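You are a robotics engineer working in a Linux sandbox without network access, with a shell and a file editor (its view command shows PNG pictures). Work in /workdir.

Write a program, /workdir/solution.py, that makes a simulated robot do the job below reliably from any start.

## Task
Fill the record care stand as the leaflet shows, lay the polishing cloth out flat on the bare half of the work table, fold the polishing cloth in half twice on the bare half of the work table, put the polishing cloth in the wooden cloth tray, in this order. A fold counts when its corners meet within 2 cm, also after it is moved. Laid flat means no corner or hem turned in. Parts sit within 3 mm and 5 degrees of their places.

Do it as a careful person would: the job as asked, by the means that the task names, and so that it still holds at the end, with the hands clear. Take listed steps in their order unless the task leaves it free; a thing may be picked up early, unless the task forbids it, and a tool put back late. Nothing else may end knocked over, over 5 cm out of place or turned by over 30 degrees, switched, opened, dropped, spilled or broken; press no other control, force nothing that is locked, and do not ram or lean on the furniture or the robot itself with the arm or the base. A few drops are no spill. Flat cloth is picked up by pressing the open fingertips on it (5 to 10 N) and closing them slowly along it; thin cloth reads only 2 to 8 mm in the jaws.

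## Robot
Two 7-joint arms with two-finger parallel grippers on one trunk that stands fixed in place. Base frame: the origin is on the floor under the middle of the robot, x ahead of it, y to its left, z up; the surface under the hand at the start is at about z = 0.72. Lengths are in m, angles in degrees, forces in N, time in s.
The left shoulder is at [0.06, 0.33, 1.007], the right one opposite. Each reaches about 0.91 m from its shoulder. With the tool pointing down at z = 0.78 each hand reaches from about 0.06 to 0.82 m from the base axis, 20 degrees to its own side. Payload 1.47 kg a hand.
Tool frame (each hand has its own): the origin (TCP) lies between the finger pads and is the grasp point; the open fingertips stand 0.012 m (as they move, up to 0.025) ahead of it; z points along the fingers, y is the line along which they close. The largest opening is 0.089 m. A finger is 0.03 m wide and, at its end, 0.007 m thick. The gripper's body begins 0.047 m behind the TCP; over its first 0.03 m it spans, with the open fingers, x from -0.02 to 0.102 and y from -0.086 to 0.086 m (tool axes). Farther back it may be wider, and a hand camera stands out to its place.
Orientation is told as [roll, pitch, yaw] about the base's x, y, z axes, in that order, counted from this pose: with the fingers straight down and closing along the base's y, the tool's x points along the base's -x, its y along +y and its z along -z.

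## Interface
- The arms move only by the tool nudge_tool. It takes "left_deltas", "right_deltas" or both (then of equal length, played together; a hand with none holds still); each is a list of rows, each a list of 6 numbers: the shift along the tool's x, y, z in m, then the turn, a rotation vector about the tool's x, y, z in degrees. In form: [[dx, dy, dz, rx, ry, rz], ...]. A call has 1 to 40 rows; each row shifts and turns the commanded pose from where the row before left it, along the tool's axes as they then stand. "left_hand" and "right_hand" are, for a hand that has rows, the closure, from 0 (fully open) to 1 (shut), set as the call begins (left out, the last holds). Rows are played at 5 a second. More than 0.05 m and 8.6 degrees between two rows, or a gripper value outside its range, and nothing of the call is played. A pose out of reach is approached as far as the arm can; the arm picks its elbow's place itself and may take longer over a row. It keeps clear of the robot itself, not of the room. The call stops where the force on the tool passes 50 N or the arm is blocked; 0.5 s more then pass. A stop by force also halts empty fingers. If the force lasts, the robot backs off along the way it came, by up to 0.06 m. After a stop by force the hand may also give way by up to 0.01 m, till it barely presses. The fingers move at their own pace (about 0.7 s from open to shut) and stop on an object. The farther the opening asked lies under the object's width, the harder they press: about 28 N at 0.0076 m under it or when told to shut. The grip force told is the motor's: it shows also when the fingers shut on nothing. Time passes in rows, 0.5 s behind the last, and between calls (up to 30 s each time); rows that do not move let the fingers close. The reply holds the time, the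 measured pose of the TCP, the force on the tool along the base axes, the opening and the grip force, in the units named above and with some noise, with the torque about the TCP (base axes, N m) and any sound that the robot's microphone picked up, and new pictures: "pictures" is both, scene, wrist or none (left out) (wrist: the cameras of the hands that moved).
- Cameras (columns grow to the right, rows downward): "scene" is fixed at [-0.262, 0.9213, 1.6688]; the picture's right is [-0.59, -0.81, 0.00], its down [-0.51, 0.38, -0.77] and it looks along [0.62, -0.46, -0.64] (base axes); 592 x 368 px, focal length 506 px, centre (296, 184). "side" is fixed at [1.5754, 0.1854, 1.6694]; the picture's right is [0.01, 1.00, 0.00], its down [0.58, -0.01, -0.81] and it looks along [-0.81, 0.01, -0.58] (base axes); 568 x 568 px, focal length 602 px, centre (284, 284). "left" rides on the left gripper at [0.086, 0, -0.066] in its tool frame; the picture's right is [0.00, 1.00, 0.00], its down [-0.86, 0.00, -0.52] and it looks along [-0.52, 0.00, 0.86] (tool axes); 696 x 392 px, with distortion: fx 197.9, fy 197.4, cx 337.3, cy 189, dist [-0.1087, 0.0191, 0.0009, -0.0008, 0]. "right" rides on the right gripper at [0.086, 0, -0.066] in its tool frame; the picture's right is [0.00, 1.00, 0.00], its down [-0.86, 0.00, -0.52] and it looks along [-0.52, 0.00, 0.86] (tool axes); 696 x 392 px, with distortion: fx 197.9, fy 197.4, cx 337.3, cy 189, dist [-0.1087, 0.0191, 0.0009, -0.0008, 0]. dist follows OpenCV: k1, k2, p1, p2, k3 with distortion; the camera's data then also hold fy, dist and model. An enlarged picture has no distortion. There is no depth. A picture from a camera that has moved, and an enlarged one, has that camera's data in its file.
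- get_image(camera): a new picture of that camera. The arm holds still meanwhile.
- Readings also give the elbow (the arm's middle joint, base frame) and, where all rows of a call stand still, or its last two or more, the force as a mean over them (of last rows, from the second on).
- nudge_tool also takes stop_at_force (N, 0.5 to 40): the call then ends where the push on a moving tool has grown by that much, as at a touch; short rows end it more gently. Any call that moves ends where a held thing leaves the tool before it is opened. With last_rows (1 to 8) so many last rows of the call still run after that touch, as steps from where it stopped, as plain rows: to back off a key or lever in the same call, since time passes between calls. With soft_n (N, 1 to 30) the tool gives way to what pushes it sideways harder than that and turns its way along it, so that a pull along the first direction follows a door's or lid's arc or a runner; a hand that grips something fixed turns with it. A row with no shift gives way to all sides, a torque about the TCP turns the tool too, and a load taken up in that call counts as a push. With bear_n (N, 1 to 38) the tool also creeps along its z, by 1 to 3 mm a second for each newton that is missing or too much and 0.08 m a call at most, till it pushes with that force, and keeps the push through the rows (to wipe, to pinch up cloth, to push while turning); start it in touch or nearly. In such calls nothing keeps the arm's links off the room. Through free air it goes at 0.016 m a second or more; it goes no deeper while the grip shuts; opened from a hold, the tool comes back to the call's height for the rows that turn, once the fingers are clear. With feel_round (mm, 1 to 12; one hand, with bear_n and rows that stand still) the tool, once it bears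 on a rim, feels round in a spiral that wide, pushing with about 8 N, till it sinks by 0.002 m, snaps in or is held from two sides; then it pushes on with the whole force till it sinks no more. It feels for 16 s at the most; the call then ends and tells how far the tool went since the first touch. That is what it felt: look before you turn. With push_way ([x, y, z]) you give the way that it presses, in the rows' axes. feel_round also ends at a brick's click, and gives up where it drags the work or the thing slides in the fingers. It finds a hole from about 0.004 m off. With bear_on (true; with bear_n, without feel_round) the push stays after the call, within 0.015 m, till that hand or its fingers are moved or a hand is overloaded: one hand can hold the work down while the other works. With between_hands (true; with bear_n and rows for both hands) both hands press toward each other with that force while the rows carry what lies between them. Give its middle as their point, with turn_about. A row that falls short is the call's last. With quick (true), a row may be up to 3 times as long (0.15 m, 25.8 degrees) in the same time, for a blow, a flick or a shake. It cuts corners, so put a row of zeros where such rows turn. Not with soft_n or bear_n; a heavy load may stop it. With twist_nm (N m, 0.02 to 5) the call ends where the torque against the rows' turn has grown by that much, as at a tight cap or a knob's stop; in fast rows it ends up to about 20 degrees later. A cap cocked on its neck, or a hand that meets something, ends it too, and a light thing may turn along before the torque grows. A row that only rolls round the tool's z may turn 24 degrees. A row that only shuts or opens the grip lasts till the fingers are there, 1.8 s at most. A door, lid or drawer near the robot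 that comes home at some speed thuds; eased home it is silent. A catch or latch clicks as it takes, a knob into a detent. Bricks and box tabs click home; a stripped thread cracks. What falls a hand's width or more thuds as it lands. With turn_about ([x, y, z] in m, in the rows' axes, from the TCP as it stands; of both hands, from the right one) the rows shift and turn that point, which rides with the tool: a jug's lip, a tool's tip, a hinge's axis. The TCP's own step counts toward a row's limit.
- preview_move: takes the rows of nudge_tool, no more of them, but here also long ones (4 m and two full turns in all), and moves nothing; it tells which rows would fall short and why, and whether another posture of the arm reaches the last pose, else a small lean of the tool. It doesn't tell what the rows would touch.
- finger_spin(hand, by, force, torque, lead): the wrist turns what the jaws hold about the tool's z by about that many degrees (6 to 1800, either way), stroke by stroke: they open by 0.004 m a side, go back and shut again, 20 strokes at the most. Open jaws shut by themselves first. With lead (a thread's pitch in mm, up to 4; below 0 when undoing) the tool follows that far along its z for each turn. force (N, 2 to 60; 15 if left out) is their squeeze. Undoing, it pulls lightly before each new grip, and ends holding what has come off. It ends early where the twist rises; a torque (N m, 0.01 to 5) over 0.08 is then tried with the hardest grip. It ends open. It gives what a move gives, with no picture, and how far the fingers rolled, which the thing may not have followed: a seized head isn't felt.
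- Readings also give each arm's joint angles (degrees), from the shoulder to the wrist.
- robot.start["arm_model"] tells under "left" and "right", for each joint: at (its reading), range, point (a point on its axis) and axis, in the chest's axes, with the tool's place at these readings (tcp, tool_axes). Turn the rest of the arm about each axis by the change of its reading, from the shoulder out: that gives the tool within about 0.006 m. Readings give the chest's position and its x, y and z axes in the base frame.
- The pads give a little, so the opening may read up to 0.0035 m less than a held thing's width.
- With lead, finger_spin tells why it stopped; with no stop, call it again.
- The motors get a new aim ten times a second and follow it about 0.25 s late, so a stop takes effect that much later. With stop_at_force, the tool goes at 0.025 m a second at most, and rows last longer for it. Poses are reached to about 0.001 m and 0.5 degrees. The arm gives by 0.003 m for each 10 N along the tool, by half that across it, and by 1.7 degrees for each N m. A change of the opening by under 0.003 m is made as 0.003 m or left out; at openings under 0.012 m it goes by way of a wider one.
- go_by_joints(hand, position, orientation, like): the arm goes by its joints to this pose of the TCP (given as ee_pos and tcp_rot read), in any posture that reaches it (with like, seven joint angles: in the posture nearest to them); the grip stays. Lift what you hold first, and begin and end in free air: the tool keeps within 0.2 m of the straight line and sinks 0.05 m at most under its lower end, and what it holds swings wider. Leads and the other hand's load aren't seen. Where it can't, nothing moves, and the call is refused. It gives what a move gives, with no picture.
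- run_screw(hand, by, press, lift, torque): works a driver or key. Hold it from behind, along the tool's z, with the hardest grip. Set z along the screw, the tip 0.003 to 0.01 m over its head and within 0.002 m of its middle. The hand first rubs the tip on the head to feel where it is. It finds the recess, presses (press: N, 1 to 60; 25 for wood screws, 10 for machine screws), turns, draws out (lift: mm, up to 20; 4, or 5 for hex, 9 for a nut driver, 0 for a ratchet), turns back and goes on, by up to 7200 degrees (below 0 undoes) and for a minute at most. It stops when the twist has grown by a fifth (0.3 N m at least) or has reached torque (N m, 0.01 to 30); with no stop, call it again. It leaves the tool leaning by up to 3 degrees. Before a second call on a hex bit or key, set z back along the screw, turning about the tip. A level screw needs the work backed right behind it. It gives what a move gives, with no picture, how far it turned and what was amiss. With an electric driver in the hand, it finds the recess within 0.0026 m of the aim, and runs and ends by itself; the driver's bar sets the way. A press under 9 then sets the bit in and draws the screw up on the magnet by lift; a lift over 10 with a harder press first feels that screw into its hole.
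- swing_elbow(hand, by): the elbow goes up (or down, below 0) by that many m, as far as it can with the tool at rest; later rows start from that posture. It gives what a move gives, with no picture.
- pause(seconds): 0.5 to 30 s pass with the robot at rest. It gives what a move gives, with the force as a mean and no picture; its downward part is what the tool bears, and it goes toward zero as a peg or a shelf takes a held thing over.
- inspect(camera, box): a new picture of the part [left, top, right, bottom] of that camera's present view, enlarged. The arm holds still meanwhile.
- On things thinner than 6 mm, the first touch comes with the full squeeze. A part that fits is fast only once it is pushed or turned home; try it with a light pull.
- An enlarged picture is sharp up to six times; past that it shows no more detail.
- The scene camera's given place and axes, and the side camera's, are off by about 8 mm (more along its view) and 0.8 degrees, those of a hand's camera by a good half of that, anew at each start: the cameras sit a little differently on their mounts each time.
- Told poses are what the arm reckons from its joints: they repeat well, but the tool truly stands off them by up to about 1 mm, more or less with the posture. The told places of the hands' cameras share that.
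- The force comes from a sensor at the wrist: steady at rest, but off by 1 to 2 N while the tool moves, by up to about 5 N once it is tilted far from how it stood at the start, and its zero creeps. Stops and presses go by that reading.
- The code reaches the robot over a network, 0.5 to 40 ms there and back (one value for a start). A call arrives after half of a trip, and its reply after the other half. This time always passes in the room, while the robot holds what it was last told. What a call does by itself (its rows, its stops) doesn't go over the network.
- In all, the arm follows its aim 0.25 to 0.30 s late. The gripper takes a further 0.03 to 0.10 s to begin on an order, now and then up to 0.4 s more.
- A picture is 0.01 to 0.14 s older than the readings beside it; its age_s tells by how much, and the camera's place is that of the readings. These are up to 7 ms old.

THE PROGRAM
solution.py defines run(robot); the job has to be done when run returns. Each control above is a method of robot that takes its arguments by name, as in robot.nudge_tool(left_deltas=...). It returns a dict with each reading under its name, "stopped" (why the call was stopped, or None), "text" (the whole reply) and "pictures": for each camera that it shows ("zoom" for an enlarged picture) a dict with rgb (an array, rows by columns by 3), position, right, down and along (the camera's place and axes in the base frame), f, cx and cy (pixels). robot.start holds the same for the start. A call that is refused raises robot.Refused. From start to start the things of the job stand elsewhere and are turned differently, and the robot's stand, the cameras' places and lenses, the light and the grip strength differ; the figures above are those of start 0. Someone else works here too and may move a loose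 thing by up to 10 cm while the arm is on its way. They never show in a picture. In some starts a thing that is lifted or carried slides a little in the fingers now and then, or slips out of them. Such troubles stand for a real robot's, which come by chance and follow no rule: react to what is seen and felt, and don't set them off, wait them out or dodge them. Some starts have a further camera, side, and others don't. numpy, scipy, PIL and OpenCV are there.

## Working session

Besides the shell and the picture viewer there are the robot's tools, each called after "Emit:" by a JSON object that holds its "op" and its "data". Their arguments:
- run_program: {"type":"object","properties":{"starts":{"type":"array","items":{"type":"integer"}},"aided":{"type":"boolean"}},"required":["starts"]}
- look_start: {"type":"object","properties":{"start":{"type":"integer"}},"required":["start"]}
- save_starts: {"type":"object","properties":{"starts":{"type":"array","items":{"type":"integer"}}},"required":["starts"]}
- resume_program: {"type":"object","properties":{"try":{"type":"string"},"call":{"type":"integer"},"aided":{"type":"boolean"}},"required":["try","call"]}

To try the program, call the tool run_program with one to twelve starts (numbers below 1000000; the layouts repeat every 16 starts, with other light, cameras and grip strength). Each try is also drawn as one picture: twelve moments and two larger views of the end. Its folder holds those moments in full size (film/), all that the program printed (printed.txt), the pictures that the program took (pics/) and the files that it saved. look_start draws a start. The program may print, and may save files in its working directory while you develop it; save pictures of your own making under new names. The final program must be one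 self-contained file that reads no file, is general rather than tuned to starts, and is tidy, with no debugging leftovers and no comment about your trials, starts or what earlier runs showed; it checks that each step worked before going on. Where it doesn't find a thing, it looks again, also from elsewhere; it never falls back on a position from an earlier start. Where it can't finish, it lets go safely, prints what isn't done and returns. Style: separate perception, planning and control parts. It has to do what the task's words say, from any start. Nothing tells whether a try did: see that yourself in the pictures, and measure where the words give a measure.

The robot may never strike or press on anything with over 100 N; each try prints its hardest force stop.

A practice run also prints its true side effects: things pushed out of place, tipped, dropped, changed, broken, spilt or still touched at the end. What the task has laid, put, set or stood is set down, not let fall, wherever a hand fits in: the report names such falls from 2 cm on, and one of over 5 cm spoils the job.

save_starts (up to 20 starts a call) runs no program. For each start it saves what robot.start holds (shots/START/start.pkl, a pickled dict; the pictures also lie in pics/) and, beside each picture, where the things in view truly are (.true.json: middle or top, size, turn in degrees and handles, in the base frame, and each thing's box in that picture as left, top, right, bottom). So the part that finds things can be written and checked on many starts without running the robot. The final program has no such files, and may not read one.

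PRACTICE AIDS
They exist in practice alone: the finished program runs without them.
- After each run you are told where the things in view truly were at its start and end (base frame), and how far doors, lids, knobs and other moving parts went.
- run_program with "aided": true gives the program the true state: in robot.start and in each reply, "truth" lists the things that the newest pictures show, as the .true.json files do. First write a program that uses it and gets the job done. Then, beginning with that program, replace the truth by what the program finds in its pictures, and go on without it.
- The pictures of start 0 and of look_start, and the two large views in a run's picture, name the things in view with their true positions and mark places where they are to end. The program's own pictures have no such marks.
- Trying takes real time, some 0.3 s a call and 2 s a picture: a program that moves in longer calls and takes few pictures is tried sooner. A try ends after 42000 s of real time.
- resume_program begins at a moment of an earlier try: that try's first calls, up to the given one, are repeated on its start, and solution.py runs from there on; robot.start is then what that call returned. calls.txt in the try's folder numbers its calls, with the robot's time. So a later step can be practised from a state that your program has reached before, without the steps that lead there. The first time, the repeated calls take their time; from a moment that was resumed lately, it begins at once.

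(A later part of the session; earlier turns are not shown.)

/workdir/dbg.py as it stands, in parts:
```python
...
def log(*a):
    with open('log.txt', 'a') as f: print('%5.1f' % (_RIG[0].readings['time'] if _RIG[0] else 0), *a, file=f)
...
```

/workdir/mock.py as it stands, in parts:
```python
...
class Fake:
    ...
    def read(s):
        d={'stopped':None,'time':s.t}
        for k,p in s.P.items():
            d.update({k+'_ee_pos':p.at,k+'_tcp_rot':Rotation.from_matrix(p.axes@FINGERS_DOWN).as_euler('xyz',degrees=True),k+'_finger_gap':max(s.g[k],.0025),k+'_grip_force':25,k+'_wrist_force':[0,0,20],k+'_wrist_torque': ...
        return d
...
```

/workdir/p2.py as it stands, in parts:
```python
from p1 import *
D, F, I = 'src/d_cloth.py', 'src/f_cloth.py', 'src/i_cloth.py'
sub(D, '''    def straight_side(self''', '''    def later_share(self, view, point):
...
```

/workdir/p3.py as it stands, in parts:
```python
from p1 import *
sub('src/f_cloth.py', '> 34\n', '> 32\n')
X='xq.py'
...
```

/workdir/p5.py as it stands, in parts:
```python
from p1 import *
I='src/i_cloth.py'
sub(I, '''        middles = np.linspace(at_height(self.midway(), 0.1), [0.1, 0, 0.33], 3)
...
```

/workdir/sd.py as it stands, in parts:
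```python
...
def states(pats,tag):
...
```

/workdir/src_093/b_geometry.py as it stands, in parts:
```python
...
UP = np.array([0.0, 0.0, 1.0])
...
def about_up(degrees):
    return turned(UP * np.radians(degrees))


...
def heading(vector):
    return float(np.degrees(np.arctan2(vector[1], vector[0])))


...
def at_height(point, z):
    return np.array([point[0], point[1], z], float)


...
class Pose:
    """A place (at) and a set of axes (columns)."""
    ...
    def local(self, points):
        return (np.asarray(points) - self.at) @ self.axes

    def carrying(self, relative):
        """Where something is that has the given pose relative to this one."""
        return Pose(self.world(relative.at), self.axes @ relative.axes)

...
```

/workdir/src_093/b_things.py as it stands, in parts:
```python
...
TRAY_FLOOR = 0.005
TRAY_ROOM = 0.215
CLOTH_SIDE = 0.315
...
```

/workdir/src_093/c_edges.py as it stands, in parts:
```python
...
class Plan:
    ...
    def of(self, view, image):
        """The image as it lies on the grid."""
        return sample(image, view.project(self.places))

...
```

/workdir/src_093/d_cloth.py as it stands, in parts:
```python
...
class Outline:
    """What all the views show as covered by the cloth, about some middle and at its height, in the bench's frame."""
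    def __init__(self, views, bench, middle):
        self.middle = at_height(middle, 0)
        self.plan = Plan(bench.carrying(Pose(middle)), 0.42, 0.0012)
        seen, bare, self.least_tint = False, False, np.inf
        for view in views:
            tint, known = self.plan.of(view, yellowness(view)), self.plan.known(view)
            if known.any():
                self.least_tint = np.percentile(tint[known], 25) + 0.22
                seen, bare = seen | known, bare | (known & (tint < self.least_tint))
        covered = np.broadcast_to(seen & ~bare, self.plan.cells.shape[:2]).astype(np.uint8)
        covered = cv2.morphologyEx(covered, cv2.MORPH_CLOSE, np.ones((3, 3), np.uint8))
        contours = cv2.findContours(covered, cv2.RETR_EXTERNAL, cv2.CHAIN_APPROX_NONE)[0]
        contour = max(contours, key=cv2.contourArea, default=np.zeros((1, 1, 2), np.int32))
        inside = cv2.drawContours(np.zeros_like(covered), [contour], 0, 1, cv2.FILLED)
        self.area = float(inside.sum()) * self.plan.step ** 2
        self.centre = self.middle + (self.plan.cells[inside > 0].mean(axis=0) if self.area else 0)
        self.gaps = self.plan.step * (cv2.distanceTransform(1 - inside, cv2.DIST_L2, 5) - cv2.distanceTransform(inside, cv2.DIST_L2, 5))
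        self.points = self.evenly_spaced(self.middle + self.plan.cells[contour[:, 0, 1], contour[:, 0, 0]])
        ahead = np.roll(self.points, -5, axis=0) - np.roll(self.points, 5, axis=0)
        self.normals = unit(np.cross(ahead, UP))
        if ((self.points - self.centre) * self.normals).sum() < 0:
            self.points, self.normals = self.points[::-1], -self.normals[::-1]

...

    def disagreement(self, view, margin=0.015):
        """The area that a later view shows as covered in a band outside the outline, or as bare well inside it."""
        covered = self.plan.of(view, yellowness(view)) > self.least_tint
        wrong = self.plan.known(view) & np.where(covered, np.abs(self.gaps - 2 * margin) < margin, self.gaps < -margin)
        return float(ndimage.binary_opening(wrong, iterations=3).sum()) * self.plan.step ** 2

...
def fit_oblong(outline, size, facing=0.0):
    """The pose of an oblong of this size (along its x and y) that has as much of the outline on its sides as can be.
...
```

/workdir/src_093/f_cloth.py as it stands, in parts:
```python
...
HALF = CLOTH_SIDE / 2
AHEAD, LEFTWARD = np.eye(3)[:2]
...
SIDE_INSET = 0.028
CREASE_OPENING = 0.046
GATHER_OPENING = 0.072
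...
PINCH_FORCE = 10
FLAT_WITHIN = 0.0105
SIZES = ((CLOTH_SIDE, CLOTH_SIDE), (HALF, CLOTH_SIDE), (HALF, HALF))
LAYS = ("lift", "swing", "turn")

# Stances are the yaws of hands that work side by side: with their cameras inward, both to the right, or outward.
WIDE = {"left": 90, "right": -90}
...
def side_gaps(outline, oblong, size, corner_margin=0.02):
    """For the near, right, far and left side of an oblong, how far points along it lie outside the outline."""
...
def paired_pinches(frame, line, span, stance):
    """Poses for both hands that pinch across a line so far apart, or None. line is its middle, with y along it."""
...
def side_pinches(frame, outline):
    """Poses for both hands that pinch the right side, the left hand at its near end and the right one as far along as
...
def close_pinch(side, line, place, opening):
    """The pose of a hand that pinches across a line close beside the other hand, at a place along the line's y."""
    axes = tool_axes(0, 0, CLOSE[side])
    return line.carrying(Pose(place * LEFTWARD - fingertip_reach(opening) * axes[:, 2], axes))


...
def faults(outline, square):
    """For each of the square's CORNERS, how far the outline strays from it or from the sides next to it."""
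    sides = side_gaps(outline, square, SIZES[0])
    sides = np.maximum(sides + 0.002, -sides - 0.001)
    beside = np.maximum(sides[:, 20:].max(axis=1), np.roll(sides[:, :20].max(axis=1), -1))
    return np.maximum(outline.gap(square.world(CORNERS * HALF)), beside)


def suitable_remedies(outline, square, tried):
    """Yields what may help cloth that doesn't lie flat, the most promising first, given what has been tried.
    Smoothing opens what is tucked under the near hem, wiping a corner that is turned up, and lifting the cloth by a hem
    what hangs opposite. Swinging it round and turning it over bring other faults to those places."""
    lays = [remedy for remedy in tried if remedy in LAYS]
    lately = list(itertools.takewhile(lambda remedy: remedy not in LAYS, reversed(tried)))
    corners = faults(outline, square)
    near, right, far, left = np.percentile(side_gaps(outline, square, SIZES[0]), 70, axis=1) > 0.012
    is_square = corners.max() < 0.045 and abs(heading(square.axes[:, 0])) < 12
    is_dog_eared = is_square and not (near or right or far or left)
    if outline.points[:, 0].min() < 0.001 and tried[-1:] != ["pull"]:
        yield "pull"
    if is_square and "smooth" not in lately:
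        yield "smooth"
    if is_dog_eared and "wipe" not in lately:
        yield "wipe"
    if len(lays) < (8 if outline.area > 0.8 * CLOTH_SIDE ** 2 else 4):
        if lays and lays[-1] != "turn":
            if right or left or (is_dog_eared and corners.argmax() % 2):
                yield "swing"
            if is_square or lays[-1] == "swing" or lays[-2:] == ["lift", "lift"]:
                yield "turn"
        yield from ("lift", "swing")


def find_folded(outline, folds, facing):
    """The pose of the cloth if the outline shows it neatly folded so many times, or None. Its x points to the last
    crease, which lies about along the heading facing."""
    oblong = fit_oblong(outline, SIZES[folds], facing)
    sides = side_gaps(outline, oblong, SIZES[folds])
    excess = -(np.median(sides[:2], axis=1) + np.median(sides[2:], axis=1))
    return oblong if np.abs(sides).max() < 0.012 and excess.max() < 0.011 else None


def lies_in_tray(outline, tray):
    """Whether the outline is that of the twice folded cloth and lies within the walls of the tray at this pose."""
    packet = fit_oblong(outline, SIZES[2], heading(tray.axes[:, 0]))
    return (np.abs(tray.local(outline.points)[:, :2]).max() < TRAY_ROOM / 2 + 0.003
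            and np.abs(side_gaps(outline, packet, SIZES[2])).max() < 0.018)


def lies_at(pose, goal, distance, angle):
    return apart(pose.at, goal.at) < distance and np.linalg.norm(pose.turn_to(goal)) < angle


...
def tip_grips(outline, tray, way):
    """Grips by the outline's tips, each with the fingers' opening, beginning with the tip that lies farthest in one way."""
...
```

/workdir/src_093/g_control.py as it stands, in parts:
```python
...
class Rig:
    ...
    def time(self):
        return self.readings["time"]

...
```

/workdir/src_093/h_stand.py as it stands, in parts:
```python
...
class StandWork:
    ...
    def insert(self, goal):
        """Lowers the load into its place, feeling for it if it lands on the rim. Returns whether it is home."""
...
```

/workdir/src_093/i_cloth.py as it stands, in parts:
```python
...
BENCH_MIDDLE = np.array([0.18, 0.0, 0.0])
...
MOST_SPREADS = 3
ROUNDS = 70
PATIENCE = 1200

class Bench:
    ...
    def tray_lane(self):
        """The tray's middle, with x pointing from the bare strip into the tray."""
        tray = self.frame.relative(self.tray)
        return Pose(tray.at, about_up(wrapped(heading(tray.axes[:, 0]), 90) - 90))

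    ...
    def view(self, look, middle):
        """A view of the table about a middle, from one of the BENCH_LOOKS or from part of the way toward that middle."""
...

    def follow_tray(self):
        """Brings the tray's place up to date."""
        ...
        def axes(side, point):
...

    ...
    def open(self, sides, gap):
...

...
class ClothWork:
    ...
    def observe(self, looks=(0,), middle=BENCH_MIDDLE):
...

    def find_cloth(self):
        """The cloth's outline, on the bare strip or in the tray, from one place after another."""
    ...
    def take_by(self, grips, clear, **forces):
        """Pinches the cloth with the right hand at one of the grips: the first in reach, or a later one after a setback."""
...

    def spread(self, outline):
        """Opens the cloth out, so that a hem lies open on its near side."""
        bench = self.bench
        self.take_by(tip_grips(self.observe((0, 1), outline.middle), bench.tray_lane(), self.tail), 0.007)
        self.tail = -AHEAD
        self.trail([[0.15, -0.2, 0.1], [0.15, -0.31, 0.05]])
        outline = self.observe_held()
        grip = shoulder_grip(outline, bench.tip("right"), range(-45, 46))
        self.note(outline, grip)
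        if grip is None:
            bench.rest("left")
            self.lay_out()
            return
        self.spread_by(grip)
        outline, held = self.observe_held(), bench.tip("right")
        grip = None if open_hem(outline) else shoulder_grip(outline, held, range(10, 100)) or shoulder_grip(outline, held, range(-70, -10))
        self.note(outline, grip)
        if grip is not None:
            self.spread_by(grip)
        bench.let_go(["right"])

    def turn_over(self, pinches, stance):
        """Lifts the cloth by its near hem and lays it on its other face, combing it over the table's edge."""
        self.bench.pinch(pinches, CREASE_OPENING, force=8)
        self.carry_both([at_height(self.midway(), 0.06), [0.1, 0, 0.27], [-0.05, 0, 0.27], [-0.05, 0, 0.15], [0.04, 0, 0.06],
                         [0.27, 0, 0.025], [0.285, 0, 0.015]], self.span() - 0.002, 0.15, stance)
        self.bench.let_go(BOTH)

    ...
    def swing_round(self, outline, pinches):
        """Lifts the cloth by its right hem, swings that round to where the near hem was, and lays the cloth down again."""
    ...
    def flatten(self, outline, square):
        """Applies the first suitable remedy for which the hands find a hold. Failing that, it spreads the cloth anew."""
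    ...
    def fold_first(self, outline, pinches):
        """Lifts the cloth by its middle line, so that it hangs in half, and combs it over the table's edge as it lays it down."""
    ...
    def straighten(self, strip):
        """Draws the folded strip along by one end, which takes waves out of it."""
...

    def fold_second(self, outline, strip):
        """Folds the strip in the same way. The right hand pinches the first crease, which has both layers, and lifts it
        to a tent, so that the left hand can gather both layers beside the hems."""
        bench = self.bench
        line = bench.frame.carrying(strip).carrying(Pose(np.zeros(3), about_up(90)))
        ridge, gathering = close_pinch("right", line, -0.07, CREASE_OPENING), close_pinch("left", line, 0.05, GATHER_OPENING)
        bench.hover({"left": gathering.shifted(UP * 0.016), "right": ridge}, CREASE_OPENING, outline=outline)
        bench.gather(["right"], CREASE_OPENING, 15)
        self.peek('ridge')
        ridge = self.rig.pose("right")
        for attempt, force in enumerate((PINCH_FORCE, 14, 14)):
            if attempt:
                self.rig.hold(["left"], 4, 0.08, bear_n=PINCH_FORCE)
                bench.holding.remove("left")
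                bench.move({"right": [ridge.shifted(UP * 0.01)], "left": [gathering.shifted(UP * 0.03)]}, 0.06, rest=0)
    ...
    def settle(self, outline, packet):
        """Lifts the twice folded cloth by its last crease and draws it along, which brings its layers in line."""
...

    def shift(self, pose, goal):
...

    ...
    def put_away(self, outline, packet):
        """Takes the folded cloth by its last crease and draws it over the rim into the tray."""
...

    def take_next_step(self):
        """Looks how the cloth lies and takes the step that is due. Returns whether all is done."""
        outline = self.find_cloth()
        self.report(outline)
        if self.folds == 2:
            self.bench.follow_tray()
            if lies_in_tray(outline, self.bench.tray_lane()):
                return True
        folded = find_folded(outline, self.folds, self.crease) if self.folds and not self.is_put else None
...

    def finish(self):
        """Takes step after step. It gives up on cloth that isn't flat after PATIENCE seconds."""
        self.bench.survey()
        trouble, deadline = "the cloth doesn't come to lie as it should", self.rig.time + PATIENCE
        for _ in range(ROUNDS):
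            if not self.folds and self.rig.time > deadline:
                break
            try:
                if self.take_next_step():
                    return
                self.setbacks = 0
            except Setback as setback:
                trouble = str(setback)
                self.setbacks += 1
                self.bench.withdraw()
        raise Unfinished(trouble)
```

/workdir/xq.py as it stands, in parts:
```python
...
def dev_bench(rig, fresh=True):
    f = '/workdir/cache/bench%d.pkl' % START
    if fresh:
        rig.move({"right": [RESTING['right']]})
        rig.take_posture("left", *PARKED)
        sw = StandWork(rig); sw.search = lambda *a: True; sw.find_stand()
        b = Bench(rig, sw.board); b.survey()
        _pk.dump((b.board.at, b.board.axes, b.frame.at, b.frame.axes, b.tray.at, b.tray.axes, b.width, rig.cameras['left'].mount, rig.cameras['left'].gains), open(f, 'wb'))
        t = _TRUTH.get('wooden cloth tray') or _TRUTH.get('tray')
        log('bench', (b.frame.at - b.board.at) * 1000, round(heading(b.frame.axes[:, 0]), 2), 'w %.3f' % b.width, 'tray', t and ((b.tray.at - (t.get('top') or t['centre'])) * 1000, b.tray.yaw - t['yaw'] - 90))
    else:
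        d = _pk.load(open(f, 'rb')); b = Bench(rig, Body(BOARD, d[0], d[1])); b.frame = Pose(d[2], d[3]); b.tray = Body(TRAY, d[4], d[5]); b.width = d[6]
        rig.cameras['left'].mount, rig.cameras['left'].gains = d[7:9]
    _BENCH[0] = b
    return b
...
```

```bash
cd /workdir && cat p1.py && cat > /tmp/ed.py <<'E'
import sys; sys.path.insert(0,'/workdir')
from p1 import *
def rep(f,a,b):
    s=open('src/'+f).read(); assert s.count(a)==1,(f,a,s.count(a)); open('src/'+f,'w').write(s.replace(a,b))
rep('d_cloth.py','''        self.middle = at_height(middle, 0)
        self.plan =''','''        self.middle, self.view = at_height(middle, 0), views[0]
        self.plan =''')
rep('d_cloth.py','''    def disagreement(self''','''    def unevenness(self):
        """How much the shading changes within a finger's width inside the outline, as it does at wrinkles and bulges."""
        inside = (self.gaps < -0.005).astype(float)
        shade = inside * np.log(self.plan.of(self.view, self.view.rgb[..., :2].mean(axis=-1)) + 4.0)
        fine, coarse = (ndimage.gaussian_filter(shade, blur) / ndimage.gaussian_filter(inside, blur).clip(0.001) for blur in (3.5, 10))
        return float(np.percentile(np.abs(fine - coarse)[self.gaps < -0.012], 98))

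    def disagreement(self''')
rep('f_cloth.py','''FLAT_WITHIN = 0.0105
''','''FLAT_WITHIN = 0.0105
MOST_SKEW = 0.004
MOST_UNEVEN = 0.034
''')
rep('f_cloth.py','''def suitable_remedies(''','''def skew(outline, square):
    """How far the near hem is offset to the left against the far hem."""
    sides = side_gaps(outline, square, SIZES[0])
    near, right, far, left = np.polyfit(np.linspace(0.065, 0.935, sides.shape[1]), sides.T, 1)[0]
    return (near - right + far - left) / 2


def suitable_remedies(''')
rep('f_cloth.py','''    return oblong if np.abs(sides).max() < 0.012 and excess.max() < 0.011 else None
''','''    if excess.max() > 0.011 or np.abs(sides).max() > (0.012 if folds == 1 else 0.0095):
        return None
    return oblong if folds == 1 or outline.unevenness() < MOST_UNEVEN else None
''')
rep('f_cloth.py','''    packet = fit_oblong(outline, SIZES[2], heading(tray.axes[:, 0]))
    return (np.abs(tray.local(outline.points)[:, :2]).max() < TRAY_ROOM / 2 + 0.003
            and np.abs(side_gaps(outline, packet, SIZES[2])).max() < 0.018)
''','''    return (np.abs(tray.local(outline.points)[:, :2]).max() < TRAY_ROOM / 2 + 0.003
            and find_folded(outline, 2, heading(tray.axes[:, 0])) is not None)
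''')
rep('f_cloth.py','''that of the twice folded cloth and lies''','''that of the neatly folded cloth and lies''')
rep('i_cloth.py','''    def spread(self, outline):
        """Opens the cloth out, so that a hem lies open on its near side."""
        bench = self.bench
        self.take_by(tip_grips(self.observe((0, 1), outline.middle), bench.tray_lane(), self.tail), 0.007)
''','''    def spread(self, outline, clear=0.007, **forces):
        """Opens the cloth out, so that a hem lies open on its near side."""
        bench = self.bench
        self.take_by(tip_grips(self.observe((0, 1), outline.middle), bench.tray_lane(), self.tail), clear, **forces)
''')
rep('i_cloth.py','''    def turn_over(self''','''    def unfold(self, outline):
        """Begins anew with cloth that isn't folded neatly, from the free corner of its top layer."""
        self.tail = fit_oblong(outline, SIZES[self.folds], self.crease).axes @ (LEFTWARD - AHEAD)
        self.folds, self.is_put, self.remedies, self.spreads = 0, False, [], 1
        self.spread(outline, 0.013, force=8, last_force=3)

    def turn_over(self''')
rep('i_cloth.py','''        ridge, gathering = close_pinch("right", line, -0.07, CREASE_OPENING), close_pinch("left", line, 0.05, GATHER_OPENING)
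''','''        ridge = close_pinch("right", line, -0.07, CREASE_OPENING)
        gathering = close_pinch("left", line.carrying(Pose(AHEAD * MOST_SKEW / 2)), 0.05, GATHER_OPENING)
''')
s=open('src/i_cloth.py').read()
a=s.index('    def take_next_step(self)'); b=s.index('    def finish(self)')
s=s[:a]+'''    def go_on_unfolded(self, outline):
        """Folds the cloth if it lies flat. The weave has a skew, and the slack that comes of it has to end up
        under the folded cloth, so cloth that is skewed to the left is swung round first."""
        square = fit_oblong(outline, SIZES[0])
        middle = paired_pinches(self.bench.frame, square, CLOTH_SIDE - 2 * SIDE_INSET, WIDE)
        side = skew(outline, square) > MOST_SKEW and self.remedies.count("swing") < 3 and side_pinches(self.bench.frame, outline)
        if not middle or faults(outline, square).max() > FLAT_WITHIN:
            self.flatten(outline, square)
        elif side:
            self.remedies.append("swing")
            self.swing_round(outline, side)
        else:
            self.fold_first(outline, middle)

    def go_on_folded_once(self, outline):
        strip, goal = find_folded(outline, 1, self.crease), Pose([HALF + 0.018, -0.04, 0], about_up(-90))
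        if strip is None and not self.remedies and abs(outline.area / CLOTH_SIDE ** 2 - 0.5) < 0.04:
            self.straighten(fit_oblong(outline, SIZES[1], self.crease))
        elif strip is None:
            self.unfold(outline)
        elif lies_at(strip, goal, 0.015, 4):
            self.fold_second(outline, strip)
        else:
            self.shift(strip, goal)

    def go_on_folded_twice(self, outline):
        packet = find_folded(outline, 2, self.crease)
        goal = self.bench.tray_lane().carrying(Pose([-(TRAY_ROOM + HALF) / 2 - 0.04, 0, 0]))
        if packet is None or self.is_put:
            self.unfold(outline)
        elif not self.remedies:
            self.settle(outline, packet)
        elif lies_at(packet, goal, 0.015, 6):
            self.put_away(outline, packet)
        else:
            self.shift(packet, goal)

    def take_next_step(self):
        """Looks how the cloth lies and takes the step that is due. Returns whether all is done."""
        outline = self.find_cloth()
        self.report(outline)
        if self.folds == 2:
            self.bench.follow_tray()
            if lies_in_tray(outline, self.bench.tray_lane()):
                return True
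        (self.go_on_unfolded, self.go_on_folded_once, self.go_on_folded_twice)[self.folds](outline)
        return False

'''+s[b:]
s=s.replace('ROUNDS = 70\nPATIENCE = 1200','ROUNDS = 90\nPATIENCE = 1800')
open('src/i_cloth.py','w').write(s)
E
python /tmp/ed.py && cat > sd4.py <<'E'
from sd import *
for s in states(['085','086','090','093'],'SEEN f'):
    if 'SEEN f2' in s['line'] and s['meet']<70:
        intray=s['c'][1]<-.25
        mid=np.array([*s['c'],0.0065+(TRAY_FLOOR if intray else 0)]) if intray else BENCH_MIDDLE+UP*0.0065
        o=Outline([s['view']],s['fr'],mid); t=time.time(); ok=find_folded(o,2,s['yaw']) is not None
        if ok != (s['meet']<=21): print('f2',s['name'],s['meet'],ok,'%.3f'%o.unevenness(),'%.2f'%(time.time()-t))
    if any('fold_first' in l for l in s['next']):
        o=Outline([s['view']],s['fr'],BENCH_MIDDLE+UP*0.0015); sq=fit_oblong(o,SIZES[0])
        print(s['name'],'%.1f'%(1000*skew(o,sq)),side_pinches(s['fr'],o) is not None,end='; ')
E
python sd4.py
```

```text
import re
def sub(f, a, b, n=1):
    s = open(f).read(); assert s.count(a) >= 1, (f, a[:60]); assert n != 1 or s.count(a) == 1, (f, s.count(a), a[:60]); open(f, 'w').write(s.replace(a, b))
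def cut(f, start, end, new=''):
    s = open(f).read(); i = s.index(start); j = s.index(end, i + 1); open(f, 'w').write(s[:i] + new + s[j:])
085:1:232 6.5 True; 085:13:141 -1.1 True; 085:25:111 -4.0 True; 085:27:179 10.6 True; f2 085:27:238 21 False 0.026 0.11
f2 085:27:252 21 False 0.026 0.11
085:32:139 1.4 True; 086:32:94 -7.2 True; 086:7:120 -3.7 True; f2 086:7:189 34 True 0.027 0.21
f2 086:7:205 18 False 0.039 0.22
090:1:116 -8.1 True; 090:18:175 -2.4 True; 090:25:94 -4.2 True; 090:27:112 -4.4 True; 090:29:116 -3.9 True; 090:3:140 -1.1 True; 090:30:118 -1.8 True; 090:4:110 -6.6 True; 090:7:97 -6.3 True; 090:8:114 -4.3 True; 093:13:216 0.5 True; 093:18:194 -8.0 True; 093:25:322 5.0 True; 093:29:238 -4.6 True; 093:3:277 -0.6 True; 093:30:234 -6.9 True; 093:32:111 -4.4 True; 093:4:240 8.5 True; f2 093:4:303 21 False 0.072 0.21
093:5:88 0.7 True; 093:6:229 -3.7 False; 093:8:179 -5.3 True; 
```

```bash
cd /workdir && ls && wc -l src/*.py && cat e2.py && cat dbg.py && cat build.py
```

```text
__pycache__
al.py
build.py
cache
cal_test.py
col.py
colstat.py
dbg.py
dev.py
dims.json
dims.py
e1.py
e2.py
e3.py
e_flat.py
ed.py
f2.py
f3.py
f4.py
f5.py
f6.py
fl.py
jw.py
kin.py
last.py
lg.sh
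lib.py
ll.sh
lq.sh
mock.py
mont.py
mv.py
oc.py
ortho.py
p1.py
p2.py
p3.py
p4.py
p5.py
pick.py
pics
pk.py
runs
sd.py
sd2.py
sd3.py
sd4.py
sh.py
shots
show.py
solution.py
solution_090.py
sq.py
src
src_090
src_093
src_ctx10
src_ctx11
src_ctx12
src_ctx13
src_ctx14
src_ctx8
st.sh
start0
summ.py
t.py
t1.py
t2.py
t3.py
t4.py
t5.py
t6.py
t7.py
t8.py
v
xf.py
xp.py
xq.py
    16 src/a_head.py
   204 src/b_geometry.py
   122 src/b_things.py
   334 src/c_edges.py
   174 src/d_cloth.py
   129 src/e_plan.py
   258 src/f_cloth.py
   113 src/g_control.py
   303 src/h_stand.py
   639 src/i_cloth.py
    23 src/z_run.py
  2315 total
CAP = 480
_T00 = [None]
_tns0 = ClothWork.take_next_step
def _capped(self):
    if _T00[0] is None: _T00[0] = self.rig.time - 35
    if self.rig.time - _T00[0] > CAP + (0, 90, 170)[self.folds]: self.report(self.find_cloth()); raise Unfinished('dev time cap')
    return _tns0(self)
ClothWork.take_next_step = _capped
_lit = lies_in_tray
def lies_in_tray(o, t):
    r = _lit(o, t)
    if r: log('  > INTRAY')
    return r and (_RIG[0].time - _T00[0] > CAP - 60 or START in (5, 32, 30))
if START in (5, 32):
    def _fill(self):
        self.rig.move({"right": [RESTING['right']]}); self.rig.take_posture("left", *PARKED); self.search = lambda *a: True; self.find_stand()
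    StandWork.fill = _fill
FORCE = {1: 'swing', 6: 'swing', 30: 'swing', 4: 'swing', 3: 'wipe', 8: 'wipe', 29: 'wipe'}
_sr = suitable_remedies; _FORCED = []
def suitable_remedies(o, sq, tried):
    if START in FORCE and not _FORCED and tried[-1:] == ['lift'] and faults(o, sq).max() < 0.045: _FORCED.append(1); yield FORCE[START]
    yield from _sr(o, sq, tried)
_sw = ClothWork.swing_round
_ld = ClothWork.lay_down
def _ld2(self, o, st):
    if self.remedies[-1:] == ['swing']: self.peek('top')
    _ld(self, o, st)
ClothWork.lay_down = _ld2


# ---- development logging (not part of the final file) ----
import time as _time, pickle as _pickle, traceback as _tb
np.set_printoptions(precision=1, suppress=True, linewidth=200)
_T0 = _time.time(); _LOG = []; _N = [0]; _RIG = [None]; _TRUTH = {}; _LAST = ['']
def log(*a):
    with open('log.txt', 'a') as f: print('%5.1f' % (_RIG[0].readings['time'] if _RIG[0] else 0), *a, file=f)
def _draw(view, bs, name):
    im = view.rgb[..., ::-1].astype(np.uint8).copy()
    for b in bs:
        m = EdgeMatches(view, b, [o for o in bs if o is not b], 0.001)
        for u, w in zip(view.project(b.world(m.points)), m.weights): cv2.circle(im, tuple(int(x) for x in np.round(u)), 1, (0, 255, 0) if w > .3 else (255, 0, 255), -1)
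    cv2.imwrite('d%03d_%s.png' % (_N[0], name), im)
_call = Rig.call
def _logged(self, control, **a):
    if __import__('os').path.exists('/workdir/STOPFILE') or __import__('os').path.exists('STOPFILE'): raise RuntimeError('stopped by hand')
    _RIG[0] = self; r = _call(self, control, **a); _N[0] += 1
    t = r.get('truth')
    if t: _TRUTH.update({x['name']: x for x in (t['things'] if isinstance(t, dict) else t)})
    if control == 'inspect':
        _pickle.dump((r['pictures']['zoom'], a['camera'], self.cameras[a['camera']].mount, self.cameras[a['camera']].gains, {s: (self.pose(s).at, self.pose(s).axes, self.gap(s)) for s in SIDES}, dict(_TRUTH)), open('v%03d.pkl' % _N[0], 'wb'))
        log('#%d look' % _N[0], a['camera'])
    else:
        sides = [s for s in SIDES if s + '_deltas' in a or a.get('hand') == s]
        log('#%d' % _N[0], control[:5], len(a.get('left_deltas') or a.get('right_deltas') or []), {k: (round(v, 2) if isinstance(v, float) else v) for k, v in a.items() if 'deltas' not in k and k != 'push_way'} or '',
            *['%s %s %s gap %.1f g%.0f F%s' % (s[0], self.pose(s).at * 1000, np.array(self.readings[s + '_tcp_rot']), self.gap(s) * 1000, self.readings[s + '_grip_force'], self.force(s)) for s in sides], ('STOP ' + r['stopped'][:60]) if r.get('stopped') else '')
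        _LAST[0] = r.get('text', '')
        if 'feel_round' in a or 'sound' in r and r['sound']: log('   ', r['text'][:300].replace('\n', ' '), r.get('sound'))
    return r
Rig.call = _logged
_move = Rig.move
def _moved(self, *a, **k):
    r = _move(self, *a, **k)
    if r and 'fell short' in r: log('   SHORT', _LAST[0][:260].replace('\n', ' '), self.readings['left_joint angles'], self.readings['right_joint angles'])
    return r
Rig.move = _moved
def _wrap(cls, name, after=None):
    f = getattr(cls, name)
    def g(self, *a, **k):
        name in ('recheck', 'search') or log('>', name, *[x.name for x in a if isinstance(x, Part)])
        try: r = f(self, *a, **k)
        except Setback as e: log('< SETBACK', name, e); raise
        if after: after(self, r, *a)
        return r
    setattr(cls, name, g)
def _err(name, body):
    t = _TRUTH.get(name)
    return (body.middle - t['centre']) * 1000 if t else None
def _after_stand(self, r):
    log('mount', self.rig.cameras['left'].mount * 1000, 'stand', _err('record care stand', self.stand), round(self.stand.yaw, 2))
_wrap(StandWork, 'find_stand', _after_stand)
for _n in ('find_part', 'pick', 'insert', 'put_in', 'back_off'): _wrap(StandWork, _n)
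_wrap(StandWork, 'recheck', lambda self, r, part, body, *a: log('  recheck', None if r is None else ((r.at - body.at) * 1000, _err(part.name, r))))
_wrap(StandWork, 'search', lambda self, r, parts, views: log('  search', [p.name.split()[-1] + ':' + ('seated' if p in self.seated else str(_err(p.name, self.loose[p])) if p in self.loose else 'LOST') for p in parts]))
_ns = StandWork.note_slide
def _note_slide(self, view):
    load = self.load; was = load.as_seen; e = self.seat(load.part).put(self.rig.pose(self.side).carrying(was)); seen, merit = self.seen_in_hand(view, e, self.things())
    _ns(self, view)
    log('  slide', 'TAKEN' if load.as_seen is not was else '', (seen.at - was.at) * 1000, was.turn_to(seen), 'ev0 %.2f unmoved %.2f fit %.2f' % (load.merit, evidence(view, e, self.things()), merit), 'stand ev %.2f' % evidence(view, fit(self.stand, view, [e, *self.other_parts()]), [e, *self.other_parts()]))
StandWork.note_slide = _note_slide
for _n in ('loosen', 'settle', 'bring_near', 'turn_over', 'take_by', 'lay_out', 'spread_by', 'lift_by_near_hem', 'swing_round', 'wipe', 'straighten', 'comb_out', 'pull_in', 'smooth', 'fold_first', 'fold_second', 'shift', 'put_away'):
    if hasattr(ClothWork, _n): _wrap(ClothWork, _n)
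_run = run
def run(robot):
    try: _run(robot)
    except Exception: log(_tb.format_exc()); print(_tb.format_exc()[-200:])
    log('done real %.0f' % (_time.time() - _T0))
import glob,sys
# build.py final | build.py [extra files...]
parts=[open(f).read().strip('\n') for f in sorted(glob.glob('/workdir/src/*.py'))]
text='\n\n\n'.join(parts)+'\n'
if sys.argv[1:]!=['final']:
    for f in sys.argv[1:]: text+='\n\n'+open(f).read()
    text+=open('/workdir/dbg.py').read()
open('/workdir/solution.py','w').write(text); compile(text,'solution.py','exec'); print(len(text.splitlines()),'lines')
```

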